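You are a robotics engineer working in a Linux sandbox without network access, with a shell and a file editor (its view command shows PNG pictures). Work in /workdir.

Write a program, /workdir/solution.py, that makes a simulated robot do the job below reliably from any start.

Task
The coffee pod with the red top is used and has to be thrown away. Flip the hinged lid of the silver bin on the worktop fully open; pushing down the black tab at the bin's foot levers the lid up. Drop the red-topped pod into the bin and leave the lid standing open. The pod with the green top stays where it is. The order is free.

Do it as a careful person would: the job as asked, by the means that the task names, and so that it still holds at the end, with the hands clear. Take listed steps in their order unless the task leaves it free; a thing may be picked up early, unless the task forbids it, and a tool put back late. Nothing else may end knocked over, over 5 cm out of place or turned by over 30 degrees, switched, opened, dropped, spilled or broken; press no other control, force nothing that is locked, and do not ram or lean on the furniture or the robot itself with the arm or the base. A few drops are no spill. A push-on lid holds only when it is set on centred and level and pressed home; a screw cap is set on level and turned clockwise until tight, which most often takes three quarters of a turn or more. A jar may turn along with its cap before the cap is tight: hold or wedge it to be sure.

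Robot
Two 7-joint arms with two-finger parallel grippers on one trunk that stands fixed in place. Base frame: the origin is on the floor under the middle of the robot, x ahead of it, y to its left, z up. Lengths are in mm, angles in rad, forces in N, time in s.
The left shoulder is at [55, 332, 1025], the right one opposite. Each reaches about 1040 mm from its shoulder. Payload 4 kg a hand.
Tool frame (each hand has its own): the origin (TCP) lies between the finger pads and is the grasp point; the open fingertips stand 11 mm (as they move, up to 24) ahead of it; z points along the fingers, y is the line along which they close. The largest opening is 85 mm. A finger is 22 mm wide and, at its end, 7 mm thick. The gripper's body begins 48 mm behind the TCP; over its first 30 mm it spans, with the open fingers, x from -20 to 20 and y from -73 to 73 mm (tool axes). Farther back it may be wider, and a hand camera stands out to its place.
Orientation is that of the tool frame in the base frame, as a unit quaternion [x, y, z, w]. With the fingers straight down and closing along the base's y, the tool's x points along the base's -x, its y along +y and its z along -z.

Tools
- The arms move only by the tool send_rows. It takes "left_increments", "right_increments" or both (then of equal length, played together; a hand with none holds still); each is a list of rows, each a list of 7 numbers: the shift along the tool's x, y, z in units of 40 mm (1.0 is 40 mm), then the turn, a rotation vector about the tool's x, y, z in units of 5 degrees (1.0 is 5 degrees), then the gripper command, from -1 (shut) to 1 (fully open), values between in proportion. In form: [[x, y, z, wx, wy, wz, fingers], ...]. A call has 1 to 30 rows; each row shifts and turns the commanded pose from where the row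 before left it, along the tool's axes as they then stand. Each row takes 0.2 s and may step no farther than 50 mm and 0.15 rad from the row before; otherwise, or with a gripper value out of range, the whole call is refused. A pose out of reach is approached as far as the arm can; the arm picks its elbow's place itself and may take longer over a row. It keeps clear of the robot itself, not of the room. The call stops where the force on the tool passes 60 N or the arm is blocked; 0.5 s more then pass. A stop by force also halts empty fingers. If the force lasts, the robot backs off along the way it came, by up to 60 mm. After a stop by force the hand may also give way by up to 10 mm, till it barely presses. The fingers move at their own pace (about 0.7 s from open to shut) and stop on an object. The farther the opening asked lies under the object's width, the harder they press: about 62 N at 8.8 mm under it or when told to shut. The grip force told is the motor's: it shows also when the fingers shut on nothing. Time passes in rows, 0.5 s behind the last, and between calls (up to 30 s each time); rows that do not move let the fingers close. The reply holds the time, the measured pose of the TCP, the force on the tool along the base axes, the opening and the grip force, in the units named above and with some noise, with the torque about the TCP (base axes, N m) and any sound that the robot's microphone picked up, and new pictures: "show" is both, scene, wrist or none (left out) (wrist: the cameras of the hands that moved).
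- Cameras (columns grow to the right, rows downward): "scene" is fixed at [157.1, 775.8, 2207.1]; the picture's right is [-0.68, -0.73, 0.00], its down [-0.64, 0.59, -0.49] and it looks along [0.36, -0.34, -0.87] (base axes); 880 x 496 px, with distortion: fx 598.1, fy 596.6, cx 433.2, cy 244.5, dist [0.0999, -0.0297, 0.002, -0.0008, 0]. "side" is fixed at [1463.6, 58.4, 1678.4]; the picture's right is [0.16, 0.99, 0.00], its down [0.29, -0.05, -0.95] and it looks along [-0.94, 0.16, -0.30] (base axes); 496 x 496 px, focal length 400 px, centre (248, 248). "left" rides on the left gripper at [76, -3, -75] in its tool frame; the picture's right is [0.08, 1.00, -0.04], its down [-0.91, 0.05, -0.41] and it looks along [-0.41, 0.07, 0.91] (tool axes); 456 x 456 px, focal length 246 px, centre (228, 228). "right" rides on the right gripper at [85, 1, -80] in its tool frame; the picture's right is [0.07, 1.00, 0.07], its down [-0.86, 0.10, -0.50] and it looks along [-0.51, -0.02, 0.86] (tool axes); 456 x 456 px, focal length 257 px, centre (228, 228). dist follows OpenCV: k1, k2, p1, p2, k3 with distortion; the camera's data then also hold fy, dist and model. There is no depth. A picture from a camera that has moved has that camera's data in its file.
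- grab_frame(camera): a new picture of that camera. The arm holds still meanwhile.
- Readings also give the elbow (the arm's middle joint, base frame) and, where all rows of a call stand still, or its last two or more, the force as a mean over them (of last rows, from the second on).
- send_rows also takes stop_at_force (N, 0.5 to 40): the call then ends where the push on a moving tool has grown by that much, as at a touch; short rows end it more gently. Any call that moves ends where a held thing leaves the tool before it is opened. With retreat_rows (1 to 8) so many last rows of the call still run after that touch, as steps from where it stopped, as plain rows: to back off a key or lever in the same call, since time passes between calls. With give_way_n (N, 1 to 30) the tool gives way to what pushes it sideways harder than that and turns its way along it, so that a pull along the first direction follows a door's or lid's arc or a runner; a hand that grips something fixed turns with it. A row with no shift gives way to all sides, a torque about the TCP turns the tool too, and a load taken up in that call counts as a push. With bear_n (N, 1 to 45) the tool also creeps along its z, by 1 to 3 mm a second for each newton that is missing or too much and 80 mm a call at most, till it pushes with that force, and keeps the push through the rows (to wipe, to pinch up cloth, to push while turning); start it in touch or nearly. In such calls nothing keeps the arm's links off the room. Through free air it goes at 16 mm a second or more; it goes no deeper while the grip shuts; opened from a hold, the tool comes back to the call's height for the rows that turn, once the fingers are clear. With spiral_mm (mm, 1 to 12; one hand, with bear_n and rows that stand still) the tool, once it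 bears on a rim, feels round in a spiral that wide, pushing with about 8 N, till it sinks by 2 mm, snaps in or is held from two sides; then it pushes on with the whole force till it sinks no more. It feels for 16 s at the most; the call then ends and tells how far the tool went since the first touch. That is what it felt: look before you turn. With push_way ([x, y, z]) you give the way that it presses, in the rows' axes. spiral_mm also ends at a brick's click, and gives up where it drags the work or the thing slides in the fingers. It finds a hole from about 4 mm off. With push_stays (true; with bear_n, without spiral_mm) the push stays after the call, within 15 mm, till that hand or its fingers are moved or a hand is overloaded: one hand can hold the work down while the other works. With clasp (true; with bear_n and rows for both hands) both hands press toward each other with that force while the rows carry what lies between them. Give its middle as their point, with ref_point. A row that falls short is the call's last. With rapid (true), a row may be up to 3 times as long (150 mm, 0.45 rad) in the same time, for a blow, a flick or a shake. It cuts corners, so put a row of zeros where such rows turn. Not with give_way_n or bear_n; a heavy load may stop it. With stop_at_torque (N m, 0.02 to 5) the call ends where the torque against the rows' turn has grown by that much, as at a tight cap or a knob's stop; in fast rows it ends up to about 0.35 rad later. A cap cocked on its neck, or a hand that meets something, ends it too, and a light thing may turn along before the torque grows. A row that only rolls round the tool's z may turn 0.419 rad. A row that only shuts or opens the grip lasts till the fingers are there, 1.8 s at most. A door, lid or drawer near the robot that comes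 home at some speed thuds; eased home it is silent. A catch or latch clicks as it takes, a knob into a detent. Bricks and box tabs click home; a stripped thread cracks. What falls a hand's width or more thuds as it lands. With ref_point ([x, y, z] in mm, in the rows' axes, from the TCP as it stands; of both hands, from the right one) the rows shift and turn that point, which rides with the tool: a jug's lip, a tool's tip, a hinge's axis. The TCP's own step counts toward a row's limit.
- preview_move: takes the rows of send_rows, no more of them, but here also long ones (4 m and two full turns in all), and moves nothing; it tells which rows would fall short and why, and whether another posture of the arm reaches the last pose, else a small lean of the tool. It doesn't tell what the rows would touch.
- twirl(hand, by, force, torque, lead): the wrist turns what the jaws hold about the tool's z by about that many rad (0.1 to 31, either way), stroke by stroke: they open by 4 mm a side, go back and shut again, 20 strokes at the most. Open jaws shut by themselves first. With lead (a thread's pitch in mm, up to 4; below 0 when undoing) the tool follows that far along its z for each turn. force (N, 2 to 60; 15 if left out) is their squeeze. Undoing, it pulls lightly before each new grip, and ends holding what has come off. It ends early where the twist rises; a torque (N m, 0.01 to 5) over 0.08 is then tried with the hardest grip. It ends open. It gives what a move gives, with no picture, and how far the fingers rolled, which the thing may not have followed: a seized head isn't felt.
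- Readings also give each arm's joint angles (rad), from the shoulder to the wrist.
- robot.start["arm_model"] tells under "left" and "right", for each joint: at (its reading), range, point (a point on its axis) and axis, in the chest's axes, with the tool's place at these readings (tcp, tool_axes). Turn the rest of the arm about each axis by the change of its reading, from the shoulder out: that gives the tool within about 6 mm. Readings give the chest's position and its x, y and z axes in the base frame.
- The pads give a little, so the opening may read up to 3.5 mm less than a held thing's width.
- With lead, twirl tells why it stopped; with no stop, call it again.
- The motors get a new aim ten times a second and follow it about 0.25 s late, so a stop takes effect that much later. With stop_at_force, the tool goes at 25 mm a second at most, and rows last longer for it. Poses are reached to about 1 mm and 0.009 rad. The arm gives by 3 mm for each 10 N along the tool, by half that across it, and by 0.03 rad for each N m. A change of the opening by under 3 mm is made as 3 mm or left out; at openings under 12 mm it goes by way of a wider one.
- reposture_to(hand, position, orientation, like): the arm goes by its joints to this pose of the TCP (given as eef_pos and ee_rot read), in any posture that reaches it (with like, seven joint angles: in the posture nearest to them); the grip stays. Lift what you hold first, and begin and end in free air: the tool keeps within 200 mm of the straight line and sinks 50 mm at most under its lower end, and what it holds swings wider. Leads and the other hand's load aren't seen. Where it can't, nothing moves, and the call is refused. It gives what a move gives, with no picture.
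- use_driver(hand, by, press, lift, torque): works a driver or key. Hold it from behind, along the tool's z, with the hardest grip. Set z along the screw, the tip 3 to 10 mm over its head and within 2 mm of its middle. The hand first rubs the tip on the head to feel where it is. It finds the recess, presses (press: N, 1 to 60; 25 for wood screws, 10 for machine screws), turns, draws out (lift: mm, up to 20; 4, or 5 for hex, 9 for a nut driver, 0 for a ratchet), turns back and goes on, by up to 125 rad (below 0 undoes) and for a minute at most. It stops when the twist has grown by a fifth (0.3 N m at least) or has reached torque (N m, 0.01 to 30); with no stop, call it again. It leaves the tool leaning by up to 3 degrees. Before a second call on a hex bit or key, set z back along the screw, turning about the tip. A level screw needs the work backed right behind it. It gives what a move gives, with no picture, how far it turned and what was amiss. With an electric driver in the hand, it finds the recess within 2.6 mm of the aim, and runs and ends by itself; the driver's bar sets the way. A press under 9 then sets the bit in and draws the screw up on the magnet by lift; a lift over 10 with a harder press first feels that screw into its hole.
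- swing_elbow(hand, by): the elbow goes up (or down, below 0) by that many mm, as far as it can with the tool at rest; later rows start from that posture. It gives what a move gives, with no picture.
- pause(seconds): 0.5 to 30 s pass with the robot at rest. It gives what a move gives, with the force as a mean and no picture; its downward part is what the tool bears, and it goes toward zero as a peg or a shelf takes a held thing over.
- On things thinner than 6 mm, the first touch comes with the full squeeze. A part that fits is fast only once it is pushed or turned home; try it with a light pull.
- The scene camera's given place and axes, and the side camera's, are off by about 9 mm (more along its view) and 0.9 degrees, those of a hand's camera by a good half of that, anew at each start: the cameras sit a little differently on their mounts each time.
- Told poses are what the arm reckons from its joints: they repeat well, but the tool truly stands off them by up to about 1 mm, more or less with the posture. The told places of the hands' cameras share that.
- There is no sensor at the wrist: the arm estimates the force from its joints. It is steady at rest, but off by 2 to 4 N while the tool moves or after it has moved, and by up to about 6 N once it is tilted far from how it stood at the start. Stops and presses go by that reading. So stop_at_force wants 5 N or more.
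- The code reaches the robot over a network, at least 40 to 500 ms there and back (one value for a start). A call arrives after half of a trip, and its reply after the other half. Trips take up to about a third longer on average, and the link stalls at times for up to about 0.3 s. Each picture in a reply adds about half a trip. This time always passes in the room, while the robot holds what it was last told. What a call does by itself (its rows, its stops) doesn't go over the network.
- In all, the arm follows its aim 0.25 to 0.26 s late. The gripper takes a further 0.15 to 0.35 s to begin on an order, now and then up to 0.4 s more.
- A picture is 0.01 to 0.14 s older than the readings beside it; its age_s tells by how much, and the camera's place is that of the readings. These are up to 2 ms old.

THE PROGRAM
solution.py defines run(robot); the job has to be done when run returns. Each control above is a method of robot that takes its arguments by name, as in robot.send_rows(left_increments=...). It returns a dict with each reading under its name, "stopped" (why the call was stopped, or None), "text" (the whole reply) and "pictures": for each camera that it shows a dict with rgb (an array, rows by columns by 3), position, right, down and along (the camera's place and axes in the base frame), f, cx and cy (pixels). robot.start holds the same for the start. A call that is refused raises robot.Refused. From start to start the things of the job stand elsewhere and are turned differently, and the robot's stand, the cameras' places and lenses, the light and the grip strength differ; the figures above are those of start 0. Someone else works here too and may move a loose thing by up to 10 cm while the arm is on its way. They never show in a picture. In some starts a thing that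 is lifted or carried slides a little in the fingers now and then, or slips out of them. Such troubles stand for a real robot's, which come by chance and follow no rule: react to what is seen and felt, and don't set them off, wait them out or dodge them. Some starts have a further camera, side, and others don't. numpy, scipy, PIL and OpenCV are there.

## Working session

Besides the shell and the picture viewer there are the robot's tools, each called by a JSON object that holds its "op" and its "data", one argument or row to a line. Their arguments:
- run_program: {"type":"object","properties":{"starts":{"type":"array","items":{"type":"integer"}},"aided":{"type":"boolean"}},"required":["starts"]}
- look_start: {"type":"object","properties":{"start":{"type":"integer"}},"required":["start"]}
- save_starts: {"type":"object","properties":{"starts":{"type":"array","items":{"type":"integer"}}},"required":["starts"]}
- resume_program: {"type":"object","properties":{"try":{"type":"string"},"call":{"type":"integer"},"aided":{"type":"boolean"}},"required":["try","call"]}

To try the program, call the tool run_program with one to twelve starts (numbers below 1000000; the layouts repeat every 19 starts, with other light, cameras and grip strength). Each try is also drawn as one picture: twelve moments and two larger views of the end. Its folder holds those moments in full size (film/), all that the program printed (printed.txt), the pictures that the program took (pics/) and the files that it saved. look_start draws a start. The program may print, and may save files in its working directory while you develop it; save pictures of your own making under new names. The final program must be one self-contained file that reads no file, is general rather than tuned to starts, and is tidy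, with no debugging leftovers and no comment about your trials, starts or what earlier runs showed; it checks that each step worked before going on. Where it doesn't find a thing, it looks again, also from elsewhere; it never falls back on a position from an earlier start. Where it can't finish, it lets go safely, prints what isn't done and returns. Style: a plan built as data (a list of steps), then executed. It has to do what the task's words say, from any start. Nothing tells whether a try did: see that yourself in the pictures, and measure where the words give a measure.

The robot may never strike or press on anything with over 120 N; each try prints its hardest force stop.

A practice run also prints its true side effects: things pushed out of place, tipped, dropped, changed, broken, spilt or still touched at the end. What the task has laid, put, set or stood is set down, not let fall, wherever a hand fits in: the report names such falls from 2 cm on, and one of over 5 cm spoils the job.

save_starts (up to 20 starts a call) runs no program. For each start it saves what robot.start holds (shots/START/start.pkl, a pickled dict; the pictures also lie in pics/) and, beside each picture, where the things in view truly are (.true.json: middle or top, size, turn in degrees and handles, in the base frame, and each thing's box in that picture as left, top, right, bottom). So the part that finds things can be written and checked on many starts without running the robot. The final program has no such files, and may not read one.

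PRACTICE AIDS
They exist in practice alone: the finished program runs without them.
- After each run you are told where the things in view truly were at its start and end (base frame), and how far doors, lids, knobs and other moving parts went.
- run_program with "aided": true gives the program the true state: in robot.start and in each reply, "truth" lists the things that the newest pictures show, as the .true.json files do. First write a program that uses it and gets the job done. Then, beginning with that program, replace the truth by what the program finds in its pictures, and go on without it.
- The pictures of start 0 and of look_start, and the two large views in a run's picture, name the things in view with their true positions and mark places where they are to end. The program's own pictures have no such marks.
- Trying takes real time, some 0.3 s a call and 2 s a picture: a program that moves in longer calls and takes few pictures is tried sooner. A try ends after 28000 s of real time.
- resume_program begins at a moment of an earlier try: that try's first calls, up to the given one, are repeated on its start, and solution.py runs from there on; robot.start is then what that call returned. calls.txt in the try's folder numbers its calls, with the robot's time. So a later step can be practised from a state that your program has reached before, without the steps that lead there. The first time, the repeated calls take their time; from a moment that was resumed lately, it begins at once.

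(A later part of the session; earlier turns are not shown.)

```bash
cd /workdir && ls && wc -l src/*.py && cat src/10_head.py src/20_geom.py src/30_arm.py
```

```text
calib.py
calib2.py
camfix.pkl
common.py
exp_flick.py
feas.py
mont.py
ov.py
ov2.py
pics
runs
shots
show.py
solution.py
src
start0
t_basket.py
t_find.py
v
   41 src/10_head.py
   81 src/20_geom.py
  122 src/30_arm.py
  107 src/40_plan.py
   50 src/45_strokes.py
   64 src/50_hand.py
  111 src/60_view.py
  152 src/65_find.py
  121 src/70_belief.py
   53 src/exp1.py
   31 src/exp2.py
  933 total
"""Open the pedal bin, throw the red-topped pod in and leave the lid standing open.

The pedal levers the lid about three quarters of the way up. One hand holds the pedal down while
the other eases the lid on to its stop, where it stands by itself. Lengths are in mm, angles in rad.
"""
from dataclasses import dataclass, replace

import cv2
import numpy as np
from scipy import ndimage
from scipy.spatial.transform import Rotation

UP = np.array([0.0, 0.0, 1.0])
RNG = np.random.default_rng(0)
OPEN, SHUT = 85.0, 0.0

# The bin, in its own frame: origin under its middle, x toward the pedal, z up.
BIN_RADIUS, BIN_HEIGHT = 125.0, 345.0
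HINGE = np.array([-126.0, 0.0, 349.0])
LID_RADIUS, LID_DOME = 128.0, 34.0
LID_BY_PEDAL, LID_OPEN = np.radians(68.0), np.radians(94.0)
PEDAL_SPOT, PEDAL_TRAVEL = np.array([155.0, 0.0, 44.0]), 29.0
POD_RADIUS, POD_HEIGHT = 22.5, 43.0

# Boxes round the fittings, from the worktop's free corner: x into its depth, y beyond its end.
FITTINGS = {
    "raised bar": ((630, -3000, -50), (1200, 140, 170)),
    "phone stand": ((460, -295, -50), (620, -150, 140)),
    "small tap": ((355, -930, -50), (590, -850, 320)),
    "large tap": ((280, -1190, -50), (600, -1080, 450)),
    "basket": ((100, -15, -50), (490, 370, 150)),
    "basket handle": ((100, 115, -50), (490, 215, 335)),
}
# The robot's mast and head, in the base frame.
TRUNK = (((-120, -45, 700), (-20, 45, 1500)), ((-150, -135, 1440), (70, 135, 1660)))


class Trouble(Exception):
    """A step did not work."""


# ---------------------------------------------------------------------------------- geometry

def norm(v):
    return np.linalg.norm(v, axis=-1)


def unit(v):
    return v / np.maximum(norm(v), 1e-9)[..., None]


def turn(rotvec):
    return Rotation.from_rotvec(rotvec).as_matrix()


def turn_between(a, b):
    """Rotation vector, in base axes, that takes orientation a to b."""
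    return Rotation.from_matrix(b @ np.swapaxes(a, -1, -2)).as_rotvec()


def direction(heading, rise):
    heading, rise = np.broadcast_arrays(heading, rise)
    return np.stack([np.cos(rise) * np.cos(heading), np.cos(rise) * np.sin(heading), np.sin(rise)], -1)


def aimed(z, roll):
    """Tool orientations with the fingers along z. At roll 0 they close level, camera on top."""
    level = unit(np.cross(z, UP) + [0, 1e-6, 0])
    y = np.cos(roll)[:, None] * level + np.sin(roll)[:, None] * np.cross(z, level)
    return np.stack([np.cross(y, z), y, z], -1)


def box_distance(points, low, high):
    excess = np.maximum(np.subtract(low, points), points - high)
    return norm(np.maximum(excess, 0)) + np.minimum(excess.max(-1), 0)


def drum_distance(points, radius, low, high, bore=-np.inf):
    """Distance from an upright cylinder or tube round the z axis."""
    r, z = np.hypot(points[..., 0], points[..., 1]), points[..., 2]
    out, over = np.maximum(r - radius, bore - r), np.maximum(low - z, z - high)
    return np.hypot(np.maximum(out, 0), np.maximum(over, 0)) + np.minimum(np.maximum(out, over), 0)


@dataclass
class Frame:
    origin: np.ndarray
    axes: np.ndarray
    scale: float = 1.0

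    def to_base(self, points):
        return self.origin + self.scale * np.asarray(points) @ self.axes.T

    def to_local(self, points):
        return (points - self.origin) @ self.axes / self.scale


def lid_frame(bin_frame, angle):
    """Origin in the middle of the lid, level with the hinge; x toward its lip, z out of its dome."""
    tilt = turn([0, -angle, 0])
    middle = HINGE - HINGE[0] * tilt[:, 0]
    return Frame(bin_frame.to_base(middle), bin_frame.axes @ tilt, bin_frame.scale)


def hidden_by_bin(bin_frame, lid_angle, eyes, points):
    """Whether the bin's wall or lid lies between the eyes and the points."""
    eyes, points = np.broadcast_arrays(eyes, points)
    start, way = bin_frame.to_local(eyes), (points - eyes) @ bin_frame.axes / bin_frame.scale
    a, b = (way[..., :2] ** 2).sum(-1) + 1e-9, (way[..., :2] * start[..., :2]).sum(-1)
    square = b * b - a * ((start[..., :2] ** 2).sum(-1) - (BIN_RADIUS - 2) ** 2)
    hidden = np.zeros(a.shape, bool)
    for sign in (-1, 1):
        t = (sign * np.sqrt(np.maximum(square, 0)) - b) / a
        hidden |= (square > 0) & (t > 0) & (t < 1) & (start[..., 2] + t * way[..., 2] < BIN_HEIGHT)
    lid = lid_frame(bin_frame, lid_angle)
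    start, end = lid.to_local(eyes), lid.to_local(points)
    for height, radius in ((0, LID_RADIUS), (12, LID_RADIUS - 6), (26, 75)):
        t = (height - start[..., 2]) / (end[..., 2] - start[..., 2] + 1e-9)
        hidden |= (t > 0) & (t < 1) & (norm((start + t[..., None] * (end - start))[..., :2]) < radius)
    return hidden


# -------------------------------------------------------------------------------- kinematics

def fingertip(opening):
    """How far the fingertips stand ahead of the TCP."""
    return 24.0 - 13.0 * (opening / OPEN) ** 2


class Arm:
    """Kinematics of one arm and its shape as balls. All methods work on batches."""
    PADS = 4        # the first balls of the hand are the finger pads
    LINKS = ((1, 3, 0.25, 55), (1, 3, 0.42, 55), (1, 3, 0.6, 55), (1, 3, 0.8, 60), (1, 3, 1.0, 68),
             (3, 5, 0.2, 58), (3, 5, 0.4, 52), (3, 5, 0.6, 48), (3, 5, 0.8, 50))

    def __init__(self, name, start):
        model = start["arm_model"][name]
        chest = Frame(np.array(start["chest position"]), np.array(start["chest axes"]).T)
        self.name = name
        self.zero = np.array(model["at"])
        self.low, self.high = np.array(model["range"]).T
        self.points = chest.to_base(model["point"] + [model["tcp"]])
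        self.axes = unit(np.array(model["axis"]) @ chest.axes.T)
        self.tool = Rotation.from_matrix(chest.axes @ np.array(model["tool_axes"]).T).as_matrix()
        self.shoulder = self.points[1]
        camera = start["pictures"][name]
        self.eye = (camera["position"] - self.points[7]) @ self.tool
        self.gaze = unit(camera["along"] - 0.18 * camera["down"]) @ self.tool

    def chain(self, q):
        """Points on the joints with the TCP last, the joints' axes, and the tool's orientation."""
        rot = np.broadcast_to(np.eye(3), (len(q), 3, 3))
        points, axes = [np.broadcast_to(self.points[0], (len(q), 3))], []
        for j, axis in enumerate(self.axes):
            angle = (q[:, j] - self.zero[j])[:, None, None]
            k = np.cross(np.eye(3), axis)
            axes.append(rot @ axis)
            rot = rot @ (np.eye(3) + np.sin(angle) * k + (1 - np.cos(angle)) * (k @ k))
            points.append(points[-1] + rot @ (self.points[j + 1] - self.points[j]))
        return np.stack(points, 1), np.stack(axes, 1), rot @ self.tool

    def pose(self, q):
        points, _, rot = self.chain(q)
        return points[:, 7], rot

    def solve(self, q, pos, rot, rounds):
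        """Postures near q that put the tool at the poses, and which of them got there."""
        for left in range(rounds, -1, -1):
            points, axes, now = self.chain(q)
            error = np.hstack([(pos - points[:, 7]) / 300, turn_between(now, rot)])
            if not left:
                return q, norm(error) < 0.006
            jac = np.concatenate([np.cross(axes, points[:, 7:] - points[:, :7]) / 300, axes], 2)
            gram = np.swapaxes(jac, 1, 2) @ jac + 0.002 * np.eye(6)
            step = (jac @ np.linalg.solve(gram, error[..., None]))[..., 0]
            step /= np.maximum(np.abs(step).max(1, keepdims=True) / 0.6, 1)
            q = np.clip(q + step, self.low + 0.04, self.high - 0.04)

    def slack(self, q):
        """How far postures are from the joints' ends and from a stretched elbow."""
        return np.minimum(np.minimum(q - self.low, self.high - q).min(1), (q[:, 3] - 0.2) * 0.7)

    def hand_balls(self, pos, rot, opening, load=0.0):
        tip, half = fingertip(opening), opening / 2
        pairs = [(0, half + 2, tip - 10, 12), (0, half + 4, tip - 28, 13), (0, half + 20, tip - 50, 19),
                 (0, 42 + 0.3 * half, -58, 24), (0, 45, -88, 25), (55, 24, -155, 30)]
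        balls = [(x, side * y, z, r) for x, y, z, r in pairs for side in (-1, 1)]
        balls += [(0, 0, -72, 34), (0, 0, -110, 44), (0, 0, -150, 46), (0, 0, -190, 46), (0, 0, -230, 46),
                  (0, 0, -270, 50), (0, 0, -310, 56), (*(self.eye + [3, 0, -10]), 30), (52, 0, -108, 22)]
        if load:
            balls.append((0, 0, 10, load))
        balls = np.array(balls, float)
        return pos[:, None] + balls[:, :3] @ np.swapaxes(rot, 1, 2), balls[:, 3]

    def balls(self, q, opening, load=0.0):
        points, _, rot = self.chain(q)
        hand, radii = self.hand_balls(points[:, 7], rot, opening, load)
        links = np.stack([points[:, a] * (1 - t) + points[:, b] * t for a, b, t, _ in self.LINKS], 1)
        return np.concatenate([hand, links], 1), np.r_[radii, [link[3] for link in self.LINKS]]


@dataclass
class Space:
    """What one arm has to keep clear of."""
    arm: Arm
    worktop: Frame
    bin: Frame
    lid_angles: tuple       # every angle that the lid may take meanwhile
    others: tuple           # centres and radii of balls: the other arm, the pods
    opening: float = OPEN
    load: float = 0.0       # radius of what the hand holds
    doubt: float = 0.0      # how far the bin may be from where it is thought to be
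    touching: bool = False  # the pads may touch the bin and come close to the worktop

    def gap(self, centres, radii):
        """The least distance of each set of balls from anything."""
        on_top, in_bin = self.worktop.to_local(centres), self.bin.to_local(centres)
        near = [drum_distance(in_bin, BIN_RADIUS, 0, BIN_HEIGHT, bore=BIN_RADIUS - 12),
                box_distance(in_bin, (120, -42, 0), (176, 42, 30 if self.touching else 46)),
                box_distance(in_bin, (-140, -40, 305), (-115, 40, 360))]
        for angle in self.lid_angles:
            in_lid = lid_frame(self.bin, angle).to_local(centres)
            near += [drum_distance(in_lid, LID_RADIUS, -4, LID_DOME),
                     box_distance(in_lid, (120, -42, -4), (150, 42, 8))]
        near = np.minimum(np.min(near, 0) * self.bin.scale - self.doubt, on_top[..., 2])
        if self.touching:
            near[:, :Arm.PADS] += 30
        rest = [box_distance(on_top, *box) for box in FITTINGS.values()]
        rest += [box_distance(centres, *box) for box in TRUNK]
        others, sizes = self.others
        squares = (centres ** 2).sum(-1)[..., None] + (others ** 2).sum(-1) - 2 * centres @ others.T
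        rest.append((np.sqrt(np.maximum(squares, 0)) - sizes).min(-1))
        return (np.minimum(near, np.min(rest, 0)) - radii).min(1)

    def hand_clearance(self, pos, rot):
        return self.gap(*self.arm.hand_balls(pos, rot, self.opening, self.load))

    def clearance(self, q):
        centres, radii = self.arm.balls(q, self.opening, self.load)
        hand = slice(0, -len(Arm.LINKS))
        own = drum_distance(centres[:, hand] - self.arm.shoulder, 75, -400, 90) - radii[hand]
        return np.minimum(self.gap(centres, radii), own.min(1))
```

```bash
cd /workdir && cat src/40_plan.py src/45_strokes.py src/50_hand.py
```

```text
# --------------------------------------------------------------------------- motion planning

@dataclass
class Stroke:
    """A run of tool poses that one arm can follow, and its posture at each."""
    score: float
    space: Space
    pos: np.ndarray
    rot: np.ndarray
    postures: np.ndarray


def best_strokes(spaces, pos, rot, merit, posture, least=6.0, ample=35.0):
    """Rank candidate runs of poses, [candidate, stage], by merit, clearance and ease for the arm."""
    arm, stages = spaces[0].arm, range(len(spaces))
    wrists = pos - 310 * rot[..., 2]
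    keep = np.flatnonzero(norm(wrists - arm.shoulder).max(1) < 730)
    room = np.full(len(keep), ample)
    for k in stages:
        if len(keep):
            room = np.minimum(room, spaces[k].hand_clearance(pos[keep, k], rot[keep, k]))
            keep, room = keep[room > least], room[room > least]
    if not len(keep):
        return []
    ranked = keep[np.argsort(-(merit[keep] + room))]
    which = ranked[(RNG.random(1500) ** 2 * len(ranked)).astype(int)]
    q = RNG.uniform(arm.low, arm.high, (len(which), 7)) * 0.8
    q[::2] = np.clip(posture + RNG.normal(0, 0.5, q[::2].shape), arm.low, arm.high)
    track = np.zeros((len(which), len(spaces), 7))
    room, slack = np.full(len(which), ample), np.full(len(which), 0.35)
    for k in stages:
        reached, good = arm.solve(q, pos[which, k], rot[which, k], 8 if k else 35)
        room = np.minimum(room, spaces[k].clearance(reached))
        slack = np.minimum(slack, arm.slack(reached))
        good &= (room > least) & (slack > 0.06) & ((k == 0) | (np.abs(reached - q).max(1) < 0.6))
        track[:, k] = reached
        which, q, track, room, slack = (a[good] for a in (which, reached, track, room, slack))
        if not len(which):
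            return []
    elbow = arm.chain(track[:, -1])[0][:, 3, 2] - arm.shoulder[2]
    score = merit[which] + room + 50 * slack + 0.03 * np.minimum(elbow, 250) - 2.5 * norm(track[:, 0] - posture)
    return [Stroke(score[i], spaces[0], pos[which[i]], rot[which[i]], track[i]) for i in np.argsort(-score)[:40]]


def between(a, b, step=0.03):
    return np.linspace(a, b, int(norm(b - a) / step) + 2)


def find_way(space, start, goal, margin):
    """Postures that lead from start to goal by straight joint moves, or None (RRT-Connect)."""
    ends = np.array([start, goal])
    at_ends = space.clearance(ends) - 3

    def free_part(a, b):
        """The postures from a toward b up to the first tight one, and whether they get to b."""
        q = between(a, b)
        wanted = np.minimum((at_ends + 40 * norm(q[:, None] - ends)).min(1), margin)
        tight = np.flatnonzero(space.clearance(q) < wanted)
        return (q[:tight[0]], False) if len(tight) else (q, True)

    def grow(tree, target):
        branch = min(tree, key=lambda way: norm(way[-1] - target))
        q, whole = free_part(branch[-1], target)
        if whole or len(q) > 5:
            tree.append(branch + [target if whole else q[int(0.7 * len(q))]])
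            return tree[-1], whole
        return branch, False

    def shorten(way):
        for _ in range(60):
            if len(way) < 3:
                break
            i, j = np.sort(RNG.choice(len(way) - 1, 2, replace=False))
            a, b = (way[k] + RNG.random() * (way[k + 1] - way[k]) for k in (i, j))
            if free_part(a, b)[1]:
                way = way[:i + 1] + [a, b] + way[j + 1:]
        short, i = [way[0]], 0
        while i < len(way) - 1:
            i = next(j for j in range(len(way) - 1, i, -1) if j == i + 1 or free_part(way[i], way[j])[1])
            short.append(way[i])
        return short

    if free_part(start, goal)[1]:
        return [start, goal]
    trees = [[[start]], [[goal]]]
    for attempt in range(300):
        side = attempt % 2
        near = start + RNG.random() * (goal - start) if attempt % 4 < 2 else ends[side]
        target = near + RNG.normal(0, RNG.uniform(0.2, 1.0), 7)
        first, _ = grow(trees[side], np.clip(target, space.arm.low + 0.15, space.arm.high - 0.15))
        second, met = grow(trees[1 - side], first[-1])
        if met:
            way = first + second[-2::-1]
            return shorten(way[::-1] if side else way)
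    return None


def short_legs(arm, a, b):
    """Cut a joint move into legs along which the tool goes fairly straight."""
    pos, _ = arm.pose(np.linspace(a, b, 11))
    bulge = norm(pos - np.linspace(pos[0], pos[-1], 11)).max()
    sag = min(pos[0, 2], pos[-1, 2]) - pos[:, 2].min()
    if bulge < 60 and sag < 25 and np.abs(b - a).max() < 1.6:
        return [b]
    return short_legs(arm, a, (a + b) / 2) + short_legs(arm, (a + b) / 2, b)


def leading_point(rot, way):
    """From the TCP to the part of the shut fingertips that touches first when they move that way."""
    sideways = np.clip(np.einsum("nij,ni->nj", rot[..., :2], np.broadcast_to(way, rot.shape[:2])) * 8, -1, 1)
    return np.einsum("nij,nj->ni", rot[..., :2], sideways * [11, 7]) + fingertip(SHUT) * rot[..., 2]


def pedal_strokes(space, posture, count=5000):
    """Shut fingers over the pedal, then with the pedal down."""
    z = direction(RNG.uniform(-np.pi, np.pi, count), -RNG.uniform(0.3, 1.4, count))
    rot = aimed(z, RNG.uniform(-np.pi, np.pi, count))
    aside = RNG.uniform(-22, 22, count)
    touch = space.bin.to_base(PEDAL_SPOT + np.outer(aside, [0, 1, 0])) - leading_point(rot, -UP)
    pos = np.stack([touch + 35 * UP, touch - PEDAL_TRAVEL * UP], 1)
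    over = replace(space, opening=SHUT)
    down = replace(over, touching=True, lid_angles=tuple(np.linspace(0, LID_OPEN, 7)))
    merit = -15 * z[:, 2] - 0.2 * np.abs(aside)
    return best_strokes([over, down], pos, np.stack([rot, rot], 1), merit, posture)


def lid_strokes(space, posture, first, count=12000):
    """Shut fingers before the underside of the raised lid, on with it to its stop, and back off."""
    reach, bearing = 108 * np.sqrt(RNG.random(count)), RNG.uniform(-2.0, 2.0, count)
    spot = np.c_[reach * np.cos(bearing), reach * np.sin(bearing), np.full(count, -4.3)]
    slant = RNG.uniform(0.05, 1.5, count)
    grip = aimed(direction(RNG.uniform(-np.pi, np.pi, count), slant), RNG.uniform(-np.pi, np.pi, count))
    lag = RNG.random(count) * np.minimum(slant / 0.8, 1)
    free = replace(space, opening=SHUT)
    stages = [(first, 32), (first, 0), ((first + LID_OPEN) / 2, 0), (LID_OPEN, 0), (LID_OPEN, 40)]
    spaces, pos, rot = [], [], []
    for angle, standoff in stages:
        lid = lid_frame(space.bin, angle)
        rot.append(lid.axes @ turn(np.outer(lag, [0, angle - LID_OPEN, 0])) @ grip)
        pos.append(lid.to_base(spot - standoff * UP) - leading_point(rot[-1], lid.axes[:, 2]))
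        spaces.append(replace(free, lid_angles=(angle,), touching=not standoff))
    merit = 0.25 * spot[:, 0] + 15 * np.minimum(slant, 0.9)
    return best_strokes(spaces, np.stack(pos, 1), np.stack(rot, 1), merit, posture)


def view_strokes(space, posture, target, side, distance, count=5000):
    """Poses from which the hand's camera sees the target, best from that side and that far."""
    arm = space.arm
    back = unit(unit(side) + RNG.normal(0, 1, (count, 3)) * RNG.uniform(0.1, 0.7, (count, 1)))
    far = distance * RNG.uniform(0.85, 1.7, count)
    rot = aimed(-back, RNG.uniform(-np.pi, np.pi, count)) @ aimed(arm.gaze[None], np.zeros(1))[0].T
    eye = target + back * far[:, None]
    merit = 80 * (back @ unit(side) - 1) - 50 * np.abs(far / distance - 1)
    seen = ~hidden_by_bin(space.bin, space.lid_angles[-1], eye, target)
    return best_strokes([space], (eye - rot @ arm.eye)[seen, None], rot[seen, None], merit[seen], posture, 20, 50)


# ---------------------------------------------------------------------------- moving the hands

class Hand:
    """One hand of the robot: its latest readings and the calls that move it."""

    def __init__(self, name, robot, readings):
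        self.name, self.robot, self.readings = name, robot, readings
        self.arm = Arm(name, robot.start)
        self.opening = min(float(self.read("width")), OPEN)

    def read(self, what):
        return np.array(self.readings[f"{self.name}_{what}"], float)

    @property
    def pos(self):
        return self.read("eef_pos")

    @property
    def rot(self):
        return Rotation.from_quat(self.read("ee_rot")).as_matrix()

    @property
    def posture(self):
        return self.read("joint angles")

    def send(self, rows, **options):
        """Play rows of shifts and turns in tool axes. Returns why they were stopped, or None."""
        for first in range(0, len(rows), 30):
            scaled = [[*map(float, row[:3] / 40), *map(float, np.degrees(row[3:]) / 5),
                       float(2 * self.opening / OPEN - 1)] for row in rows[first:first + 30]]
            self.readings.update(self.robot.send_rows(**{f"{self.name}_increments": scaled}, **options))
            if self.readings["stopped"]:
                break
        return self.readings["stopped"]

    def glide(self, positions, orientations=None, step=20.0, **options):
        """Go straight through the poses, by step mm a row. Returns why it was stopped, or None."""
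        pos, rot, rows = self.pos, self.rot, []
        for k, target in enumerate(positions):
            spin = np.zeros(3) if orientations is None else turn_between(rot, orientations[k])
            count = int(max(norm(target - pos) / step, norm(spin) / 0.1)) + 1
            for _ in range(count):
                rows.append(np.r_[(target - pos) @ rot, spin @ rot] / count)
                rot = turn(spin / count) @ rot
            pos = target
        return self.send(rows, **options)

    def grip(self, opening):
        if opening != self.opening:
            self.opening = opening
            self.send(np.zeros((2, 6)))

    def swing(self, posture):
        """Go by the joints to a nearby posture. Returns why it was stopped, or None."""
        pos, rot = self.arm.pose(np.linspace(self.posture, posture, 6)[1:])
        try:
            self.readings.update(self.robot.reposture_to(
                hand=self.name, position=pos[-1].tolist(),
                orientation=Rotation.from_matrix(rot[-1]).as_quat().tolist(), like=posture.tolist()))
        except self.robot.Refused as refusal:
            return str(refusal)
        return self.readings["stopped"]
```

```bash
cd /workdir && cat src/60_view.py src/65_find.py
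```

```text
# ---------------------------------------------------------------------------------- pictures

def sample(image, pixels):
    """Values of an image between its pixels; zero outside it."""
    flat = np.clip(pixels.reshape(-1, 2), -9, 9000).astype(np.float32)
    grid = np.pad(flat, ((0, 1024 - len(flat) % 1024), (0, 0))).reshape(-1, 1024, 2)
    values = cv2.remap(image, grid, None, cv2.INTER_LINEAR).reshape(-1, *image.shape[2:])
    return values[:len(flat)].reshape(pixels.shape[:-1] + image.shape[2:])


def blur(image, sigma):
    return cv2.GaussianBlur(image, (0, 0), sigma)


def slope(image, sigma):
    """The gradient, scaled so that a sharp step shows about its own height."""
    smooth = blur(image, sigma) * (0.33 * np.hypot(sigma, 1)).astype(np.float32)
    return np.dstack([cv2.Sobel(smooth, -1, 1, 0), cv2.Sobel(smooth, -1, 0, 1)])


class View:
    """A picture, its camera, and where the robot's own arms are in the way."""

    def __init__(self, name, picture, arms):
        self.name = name
        self.rgb = picture["rgb"].astype(np.float32) / 255
        self.grey = self.rgb.mean(2)
        self.told = Frame(np.array(picture["position"], float),
                          np.array([picture["right"], picture["down"], picture["along"]], float).T)
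        self.frame = self.told
        self.focal = np.array([picture["f"], picture.get("fy", picture["f"])])
        self.centre = np.array([picture["cx"], picture["cy"]]) - 0.5
        self.lens = np.array(picture.get("dist", np.zeros(5)), float)
        self.free_depth = np.full(self.grey.shape, 1e4, np.float32)
        self.free_depth[[0, 1, -2, -1]] = self.free_depth[:, [0, 1, -2, -1]] = 0
        self.mask_out(*arms)

    def mask_out(self, centres, radii):
        coarse = np.stack(np.meshgrid(*(np.arange(1.5, n, 4) for n in self.grey.shape[::-1])), -1)
        offsets = centres - self.frame.origin
        radii = radii + 0.012 * norm(offsets)
        offsets, radii = offsets[norm(offsets) > radii + 5], radii[norm(offsets) > radii + 5]
        along = self.rays(coarse) @ offsets.T
        depth = np.where((along > 0) & (norm(offsets) ** 2 - along ** 2 < radii ** 2), along - radii, 1e4).min(-1)
        depth = cv2.resize(depth.astype(np.float32), self.grey.shape[::-1], interpolation=cv2.INTER_NEAREST)
        self.free_depth = np.minimum(self.free_depth, depth)

    def correct(self, error):
        """Allow for the camera sitting off its told place by a shift and a turn in its own axes."""
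        self.frame = Frame(self.told.to_base(error[:3]), self.told.axes @ turn(error[3:]))

    def project(self, points):
        local = self.frame.to_local(points)
        x, y = (local[..., i] / np.maximum(local[..., 2], 1) for i in (0, 1))
        k1, k2, p1, p2, k3 = self.lens
        r = np.minimum(x * x + y * y, 2.0)
        gain = 1 + r * (k1 + r * (k2 + r * k3)) + 2 * (p1 * np.clip(y, -2, 2) + p2 * np.clip(x, -2, 2))
        return np.stack([x * gain + p2 * r, y * gain + p1 * r], -1) * self.focal + self.centre

    def rays(self, pixels):
        flat = ((pixels - self.centre) / self.focal).reshape(-1, 1, 2)
        flat = cv2.undistortPoints(flat, np.eye(3), self.lens).reshape(pixels.shape)
        return unit(flat @ self.frame.axes[:, :2].T + self.frame.axes[:, 2])

    def shows(self, points):
        """Whether the points are in the picture and not behind an arm."""
        return sample(self.free_depth, np.round(self.project(points))) > norm(points - self.frame.origin)

    def pixels_per_mm(self, point):
        return self.focal[0] / max(self.frame.to_local(point)[2], 50)

    def outline(self, frame, solid, spacing=4.0):
        """Points round the outline of a convex solid, in its own frame, and their outward normals."""
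        pixels = self.project(frame.to_base(solid))
        if np.abs(pixels).max() > 3000:
            return np.zeros((0, 3)), np.zeros((0, 2))
        hull = cv2.convexHull(pixels.astype(np.float32), returnPoints=False)[:, 0]
        hull = np.r_[hull, hull[0]]
        sides = np.diff(pixels[hull], axis=0)
        run = np.r_[0, np.cumsum(norm(sides))]
        at = np.arange(spacing / 2, run[-1], spacing)
        points = np.stack([np.interp(at, run, solid[hull, i]) for i in range(3)], -1)
        return points, unit(sides[np.searchsorted(run, at) - 1, ::-1] * [1, -1])


def edge_offsets(image, pixels, normals, signs, reach):
    """How far along each normal the best edge lies, and its contrast. Sign 1 means darker inside."""
    steps = np.arange(-reach - 1, reach + 1.01, 0.5)
    profile = sample(image, pixels[:, None] + steps[:, None] * normals[:, None])
    rise = profile[:, 4:] - profile[:, :-4]
    rise = np.where(signs[:, None] == 0, np.abs(rise), rise * signs[:, None])
    steps, rows = steps[2:-2], np.arange(len(rise))
    peak = np.argmax(rise * (1 - 0.5 * (steps / reach) ** 2), 1).clip(1, len(steps) - 2)
    before, top, after = (rise[rows, peak + k] for k in (-1, 0, 1))
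    shift = 0.25 * (after - before) / np.maximum(2 * top - before - after, 1e-4)
    return steps[peak] + shift.clip(-0.5, 0.5), np.where(np.abs(shift) < 1, top, 0)


def ring(radius, z):
    return direction(np.linspace(0, 2 * np.pi, 72, endpoint=False), 0.0) * radius + z * UP


def tab(inner, outer, half_width, corner, low, high, rise=0.0):
    """A plate with rounded corners that sticks out along x."""
    rim = ring(corner, 0)[1::2]
    rim[:, 0] += np.where(rim[:, 0] > 0, outer - corner, inner + corner)
    rim[:, 1] += np.sign(rim[:, 1]) * (half_width - corner)
    rim[:, 2] = rise * (rim[:, 0] - (inner + outer) / 2)
    return np.r_[rim + low * UP, rim + high * UP]


# ------------------------------------------------------------------------ searching a picture

PEDAL = tab(126.0, 174.5, 47.0, 11.0, 37.0, 43.5)
LIP = tab(110.0, 149.0, 40.0, 9.0, 349.0, 354.0)
KNUCKLE = tab(-131.0, -120.0, 35.0, 1.0, 310.0, 352.0)
# Convex parts, and whether they are darker (1) or brighter (-1) than what lies round them.
BIN_PARTS = ((ring(124.5, 3.0), 1), (ring(122.3, 27.5), -1), (ring(123.5, 338.0), 1), (PEDAL, 1))
LID_SHELL = np.r_[ring(LID_RADIUS - 1.5, -4), ring(LID_RADIUS - 1.5, 4), ring(100, 18), ring(55, 29), ring(5, 33)]
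POD_TOP = ring(23.2, POD_HEIGHT + 0.7)


def grid(centre, span, step, axes=np.eye(3)):
    """A level square of points, [along x, along y]."""
    line = np.arange(-span, span + step / 2, step)
    return centre + line[:, None, None] * axes[:, 0] + line[None, :, None] * axes[:, 1]


def ground_colour(view, centre):
    """The colour of the pale worktop round a place on it."""
    points = grid(centre, 280, 10).reshape(-1, 3)
    colours = sample(view.rgb, view.project(points))[view.shows(points)]
    if len(colours) < 20:
        colours = view.rgb[::8, ::8].reshape(-1, 3)
    pale = colours.min(1)
    return np.median(colours[pale >= np.percentile(pale, 60)], 0)


def search_bin(view, centre, span, scales):
    """The foot of the upright drum, with its dark bands, that fits the picture best."""
    step = 7.0 if span > 200 else 4.0
    feet = grid(centre, span, step).reshape(-1, 1, 3)
    feet = feet[view.shows(feet + np.outer([0, 170, 345], UP)).any(1) | (span < 200)]
    gradient = slope(np.sqrt(view.grey), np.clip(0.5 * step * view.pixels_per_mm(centre), 1, 2.5))
    to_eye = view.frame.origin - feet
    facing = np.arctan2(to_eye[..., 1], to_eye[..., 0])
    half = np.arccos(np.minimum(BIN_RADIUS / norm(to_eye[..., :2]), 0.9))
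    near, all_round = facing + half * np.linspace(-0.9, 0.9, 18), facing + np.linspace(-3, 3, 28)
    best = (-np.inf, None, None)
    for scale in scales:
        def response(bearing, radius, z, sign, upright=False):
            points = feet + scale * (radius * direction(bearing, 0.0) + np.multiply.outer(z, UP))
            pixels = view.project(points)
            tangent = unit(view.project(points + (UP if upright else direction(bearing + np.pi / 2, 0.0))) - pixels)
            g = sample(gradient, pixels)
            across = g[..., 1] * tangent[..., 0] - g[..., 0] * tangent[..., 1]
            strength = (sign * across if sign else np.abs(across)) - 2 * np.abs((g * tangent).sum(-1))
            return np.clip(strength / 0.12, 0, 1).sum(1)

        score = (response(near, 124.5, 3.0, 1) + response(near, 122.3, 27.5, -1) + response(near, 123.5, 338.0, 1)
                 + response(all_round, 126.5, 353.0, 0)
                 + sum(response(facing + side * half, 122.3, np.linspace(50, 320, 9), 0, True) for side in (-1, 1)))
        if score.max() > best[0]:
            best = (score.max(), feet[score.argmax(), 0], scale)
    return best[1:]


def heading_evidence(view, bin_frame, headings):
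    """For each heading of the shut bin, how well its dark pedal, lip and hinge agree with the picture."""
    shade = blur(view.grey, 0.8) / ground_colour(view, bin_frame.origin).mean()
    evidence = np.zeros(len(headings))
    for k, heading in enumerate(headings):
        frame = replace(bin_frame, axes=turn(heading * UP))
        for solid, weight in ((PEDAL, 1.5), (LIP, 1.0), (KNUCKLE, 1.0)):
            size = view.pixels_per_mm(frame.to_base(solid[0]))
            points, normals = view.outline(frame, solid, 6 * size)
            clear = norm(points[:, :2]) > (131 if solid is LIP else 124)
            points, normals = frame.to_base(points[clear]), normals[clear]
            seen = view.shows(points) & ~hidden_by_bin(frame, 0, view.frame.origin, points)
            pixels, reach = view.project(points[seen]), normals[seen] * max(7 * size, 2.5)
            inside, outside = sample(shade, pixels - reach), sample(shade, pixels + reach)
            evidence[k] += weight * (np.clip((outside - inside) / 0.3, -0.5, 1)
                                     - np.clip((inside - 0.45) / 0.2, 0, 1)).sum()
    return evidence


def search_worktop(view, bin_frame):
    """The worktop's free corner, from its front edge, its end and the rim of the sink."""
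    step, span = 8.0, 1200.0
    tint = blur(view.rgb, 1.0) / ground_colour(view, bin_frame.origin)
    pale = np.clip((tint.min(2) - 0.62) / 0.1, -1, 1).astype(np.float32)
    x, y = np.meshgrid(np.arange(-64, 600, step), np.arange(-1400, 72, step), indexing="ij")
    x, y = x + step / 2, y + step / 2
    top = (x > 0) & (y < 0) & ~((x > 133) & (x < 445) & (y < -825) & (y > -1295))
    border = ndimage.maximum_filter(top, 15) & ~ndimage.minimum_filter(top, 15)
    template = (np.where(top, 1, -1) * np.where(border, 1, 0.15)).astype(np.float32)
    points = grid(bin_frame.origin, span, step)
    known = view.shows(points) & ~hidden_by_bin(bin_frame, 0, view.frame.origin, points)
    plan = sample(pale, view.project(points)) * known

    def fit(heading):
        axes = turn(heading * UP)
        turned = grid(np.zeros(3), span, step, axes)
        score = cv2.matchTemplate(sample(plan, (turned[..., 1::-1] + span) / step), template, cv2.TM_CCORR)
        first = bin_frame.origin + turned[np.unravel_index(score.argmax(), score.shape)]
        return score.max(), heading, Frame(first - axes @ [x[0, 0], y[0, 0], 0], axes)

    rough = max(map(fit, np.radians(np.arange(-90, 120, 3.0))), key=lambda found: found[0])[1]
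    return max(map(fit, rough + np.radians(np.arange(-3, 3.1, 0.5))), key=lambda found: found[0])[2]


def search_basket(views, worktop):
    """The places beyond the worktop's end where the wire basket may stand, in the worktop's frame."""
    bow = direction(0.0, np.linspace(0, np.pi, 24)) * BASKET_RADIUS + BASKET_BOW * UP
    legs = [[side * BASKET_RADIUS, 0, z] for side in (-1, 1) for z in np.linspace(-150, BASKET_BOW, 8)]
    wires = np.r_[bow, legs, ring(*BASKET_RIM)[::2]]
    places = grid(np.array([320.0, 260.0, 0.0]), 150, 6).reshape(-1, 3)
    points = worktop.to_base(places[:, None] + wires)
    score = np.zeros(len(places))
    for view in views:
        size = view.pixels_per_mm(points.mean((0, 1)))
        width = 2 * int(6 * size + 1.5) + 1
        thin = cv2.morphologyEx(np.log(blur(view.rgb.max(2), 0.6) + 0.05), cv2.MORPH_BLACKHAT, np.ones((width, width)))
        thin = np.minimum(thin, 0.8)
        thin = blur(thin, max(5 * size, 1)) - blur(thin, 40 * size)
        score += (sample(thin, view.project(points)) * view.shows(points)).mean(1)
    return places, score


def hue_match(rgb, colour):
    """How purely red or green white-balanced pixels are, from 0 to 1."""
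    r, g, b = np.moveaxis(rgb, -1, 0)
    if colour == "red":
        return np.clip((r - np.maximum(g, b) - 0.7 * np.maximum(g - b, 0)) / (r + 0.08) / 0.55, 0, 1)
    return np.clip((g - np.maximum(r, b)) / (g + 0.08) / 0.25, 0, 1)


def search_pod(view, colour, worktop, bin_frame, lid_angle):
    """The foot of the pod that stands on the worktop with that colour on top, or None."""
    step = 3.0
    tops = grid(worktop.to_base([320, -450, POD_HEIGHT]), 540, step, worktop.axes)
    seen = view.shows(tops) & ~hidden_by_bin(bin_frame, lid_angle, view.frame.origin, tops)
    local = worktop.to_local(tops)
    allowed = seen & (box_distance(local, (0, -1000, 0), (680, 0, 99)) < 12)
    allowed &= box_distance(local, (150, -1300, 0), (430, -845, 99)) > 0
    if not allowed.any():
        return None
    white = ground_colour(view, tops[allowed].mean(0) - POD_HEIGHT * UP)
    match = hue_match(sample(blur(view.rgb, 0.7), view.project(tops)) / white, colour).astype(np.float32)
    offsets = grid(np.zeros(3), 45, step)
    far, sector = norm(offsets), (np.arctan2(offsets[..., 1], offsets[..., 0]) * 3 // np.pi) % 6

    def mean_over(mask):
        return cv2.filter2D(match, -1, (mask / mask.sum()).astype(np.float32))

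    inside = np.sort([mean_over((far < 22) & (sector == k)) for k in range(6)], 0)
    around = np.sort([mean_over((far > 28) & (far < 42) & (sector == k)) for k in range(6)], 0)
    score = (0.7 * inside.mean(0) + 0.3 * inside[0] - 0.6 * around.mean(0) - 0.8 * around[2]) * allowed
    best = np.unravel_index(score.argmax(), score.shape)
    search_pod.dbg = (score[best], np.max(score * (norm(tops - tops[best]) > 45)))
    return tops[best] - POD_HEIGHT * UP if score[best] > 0.33 else None
```

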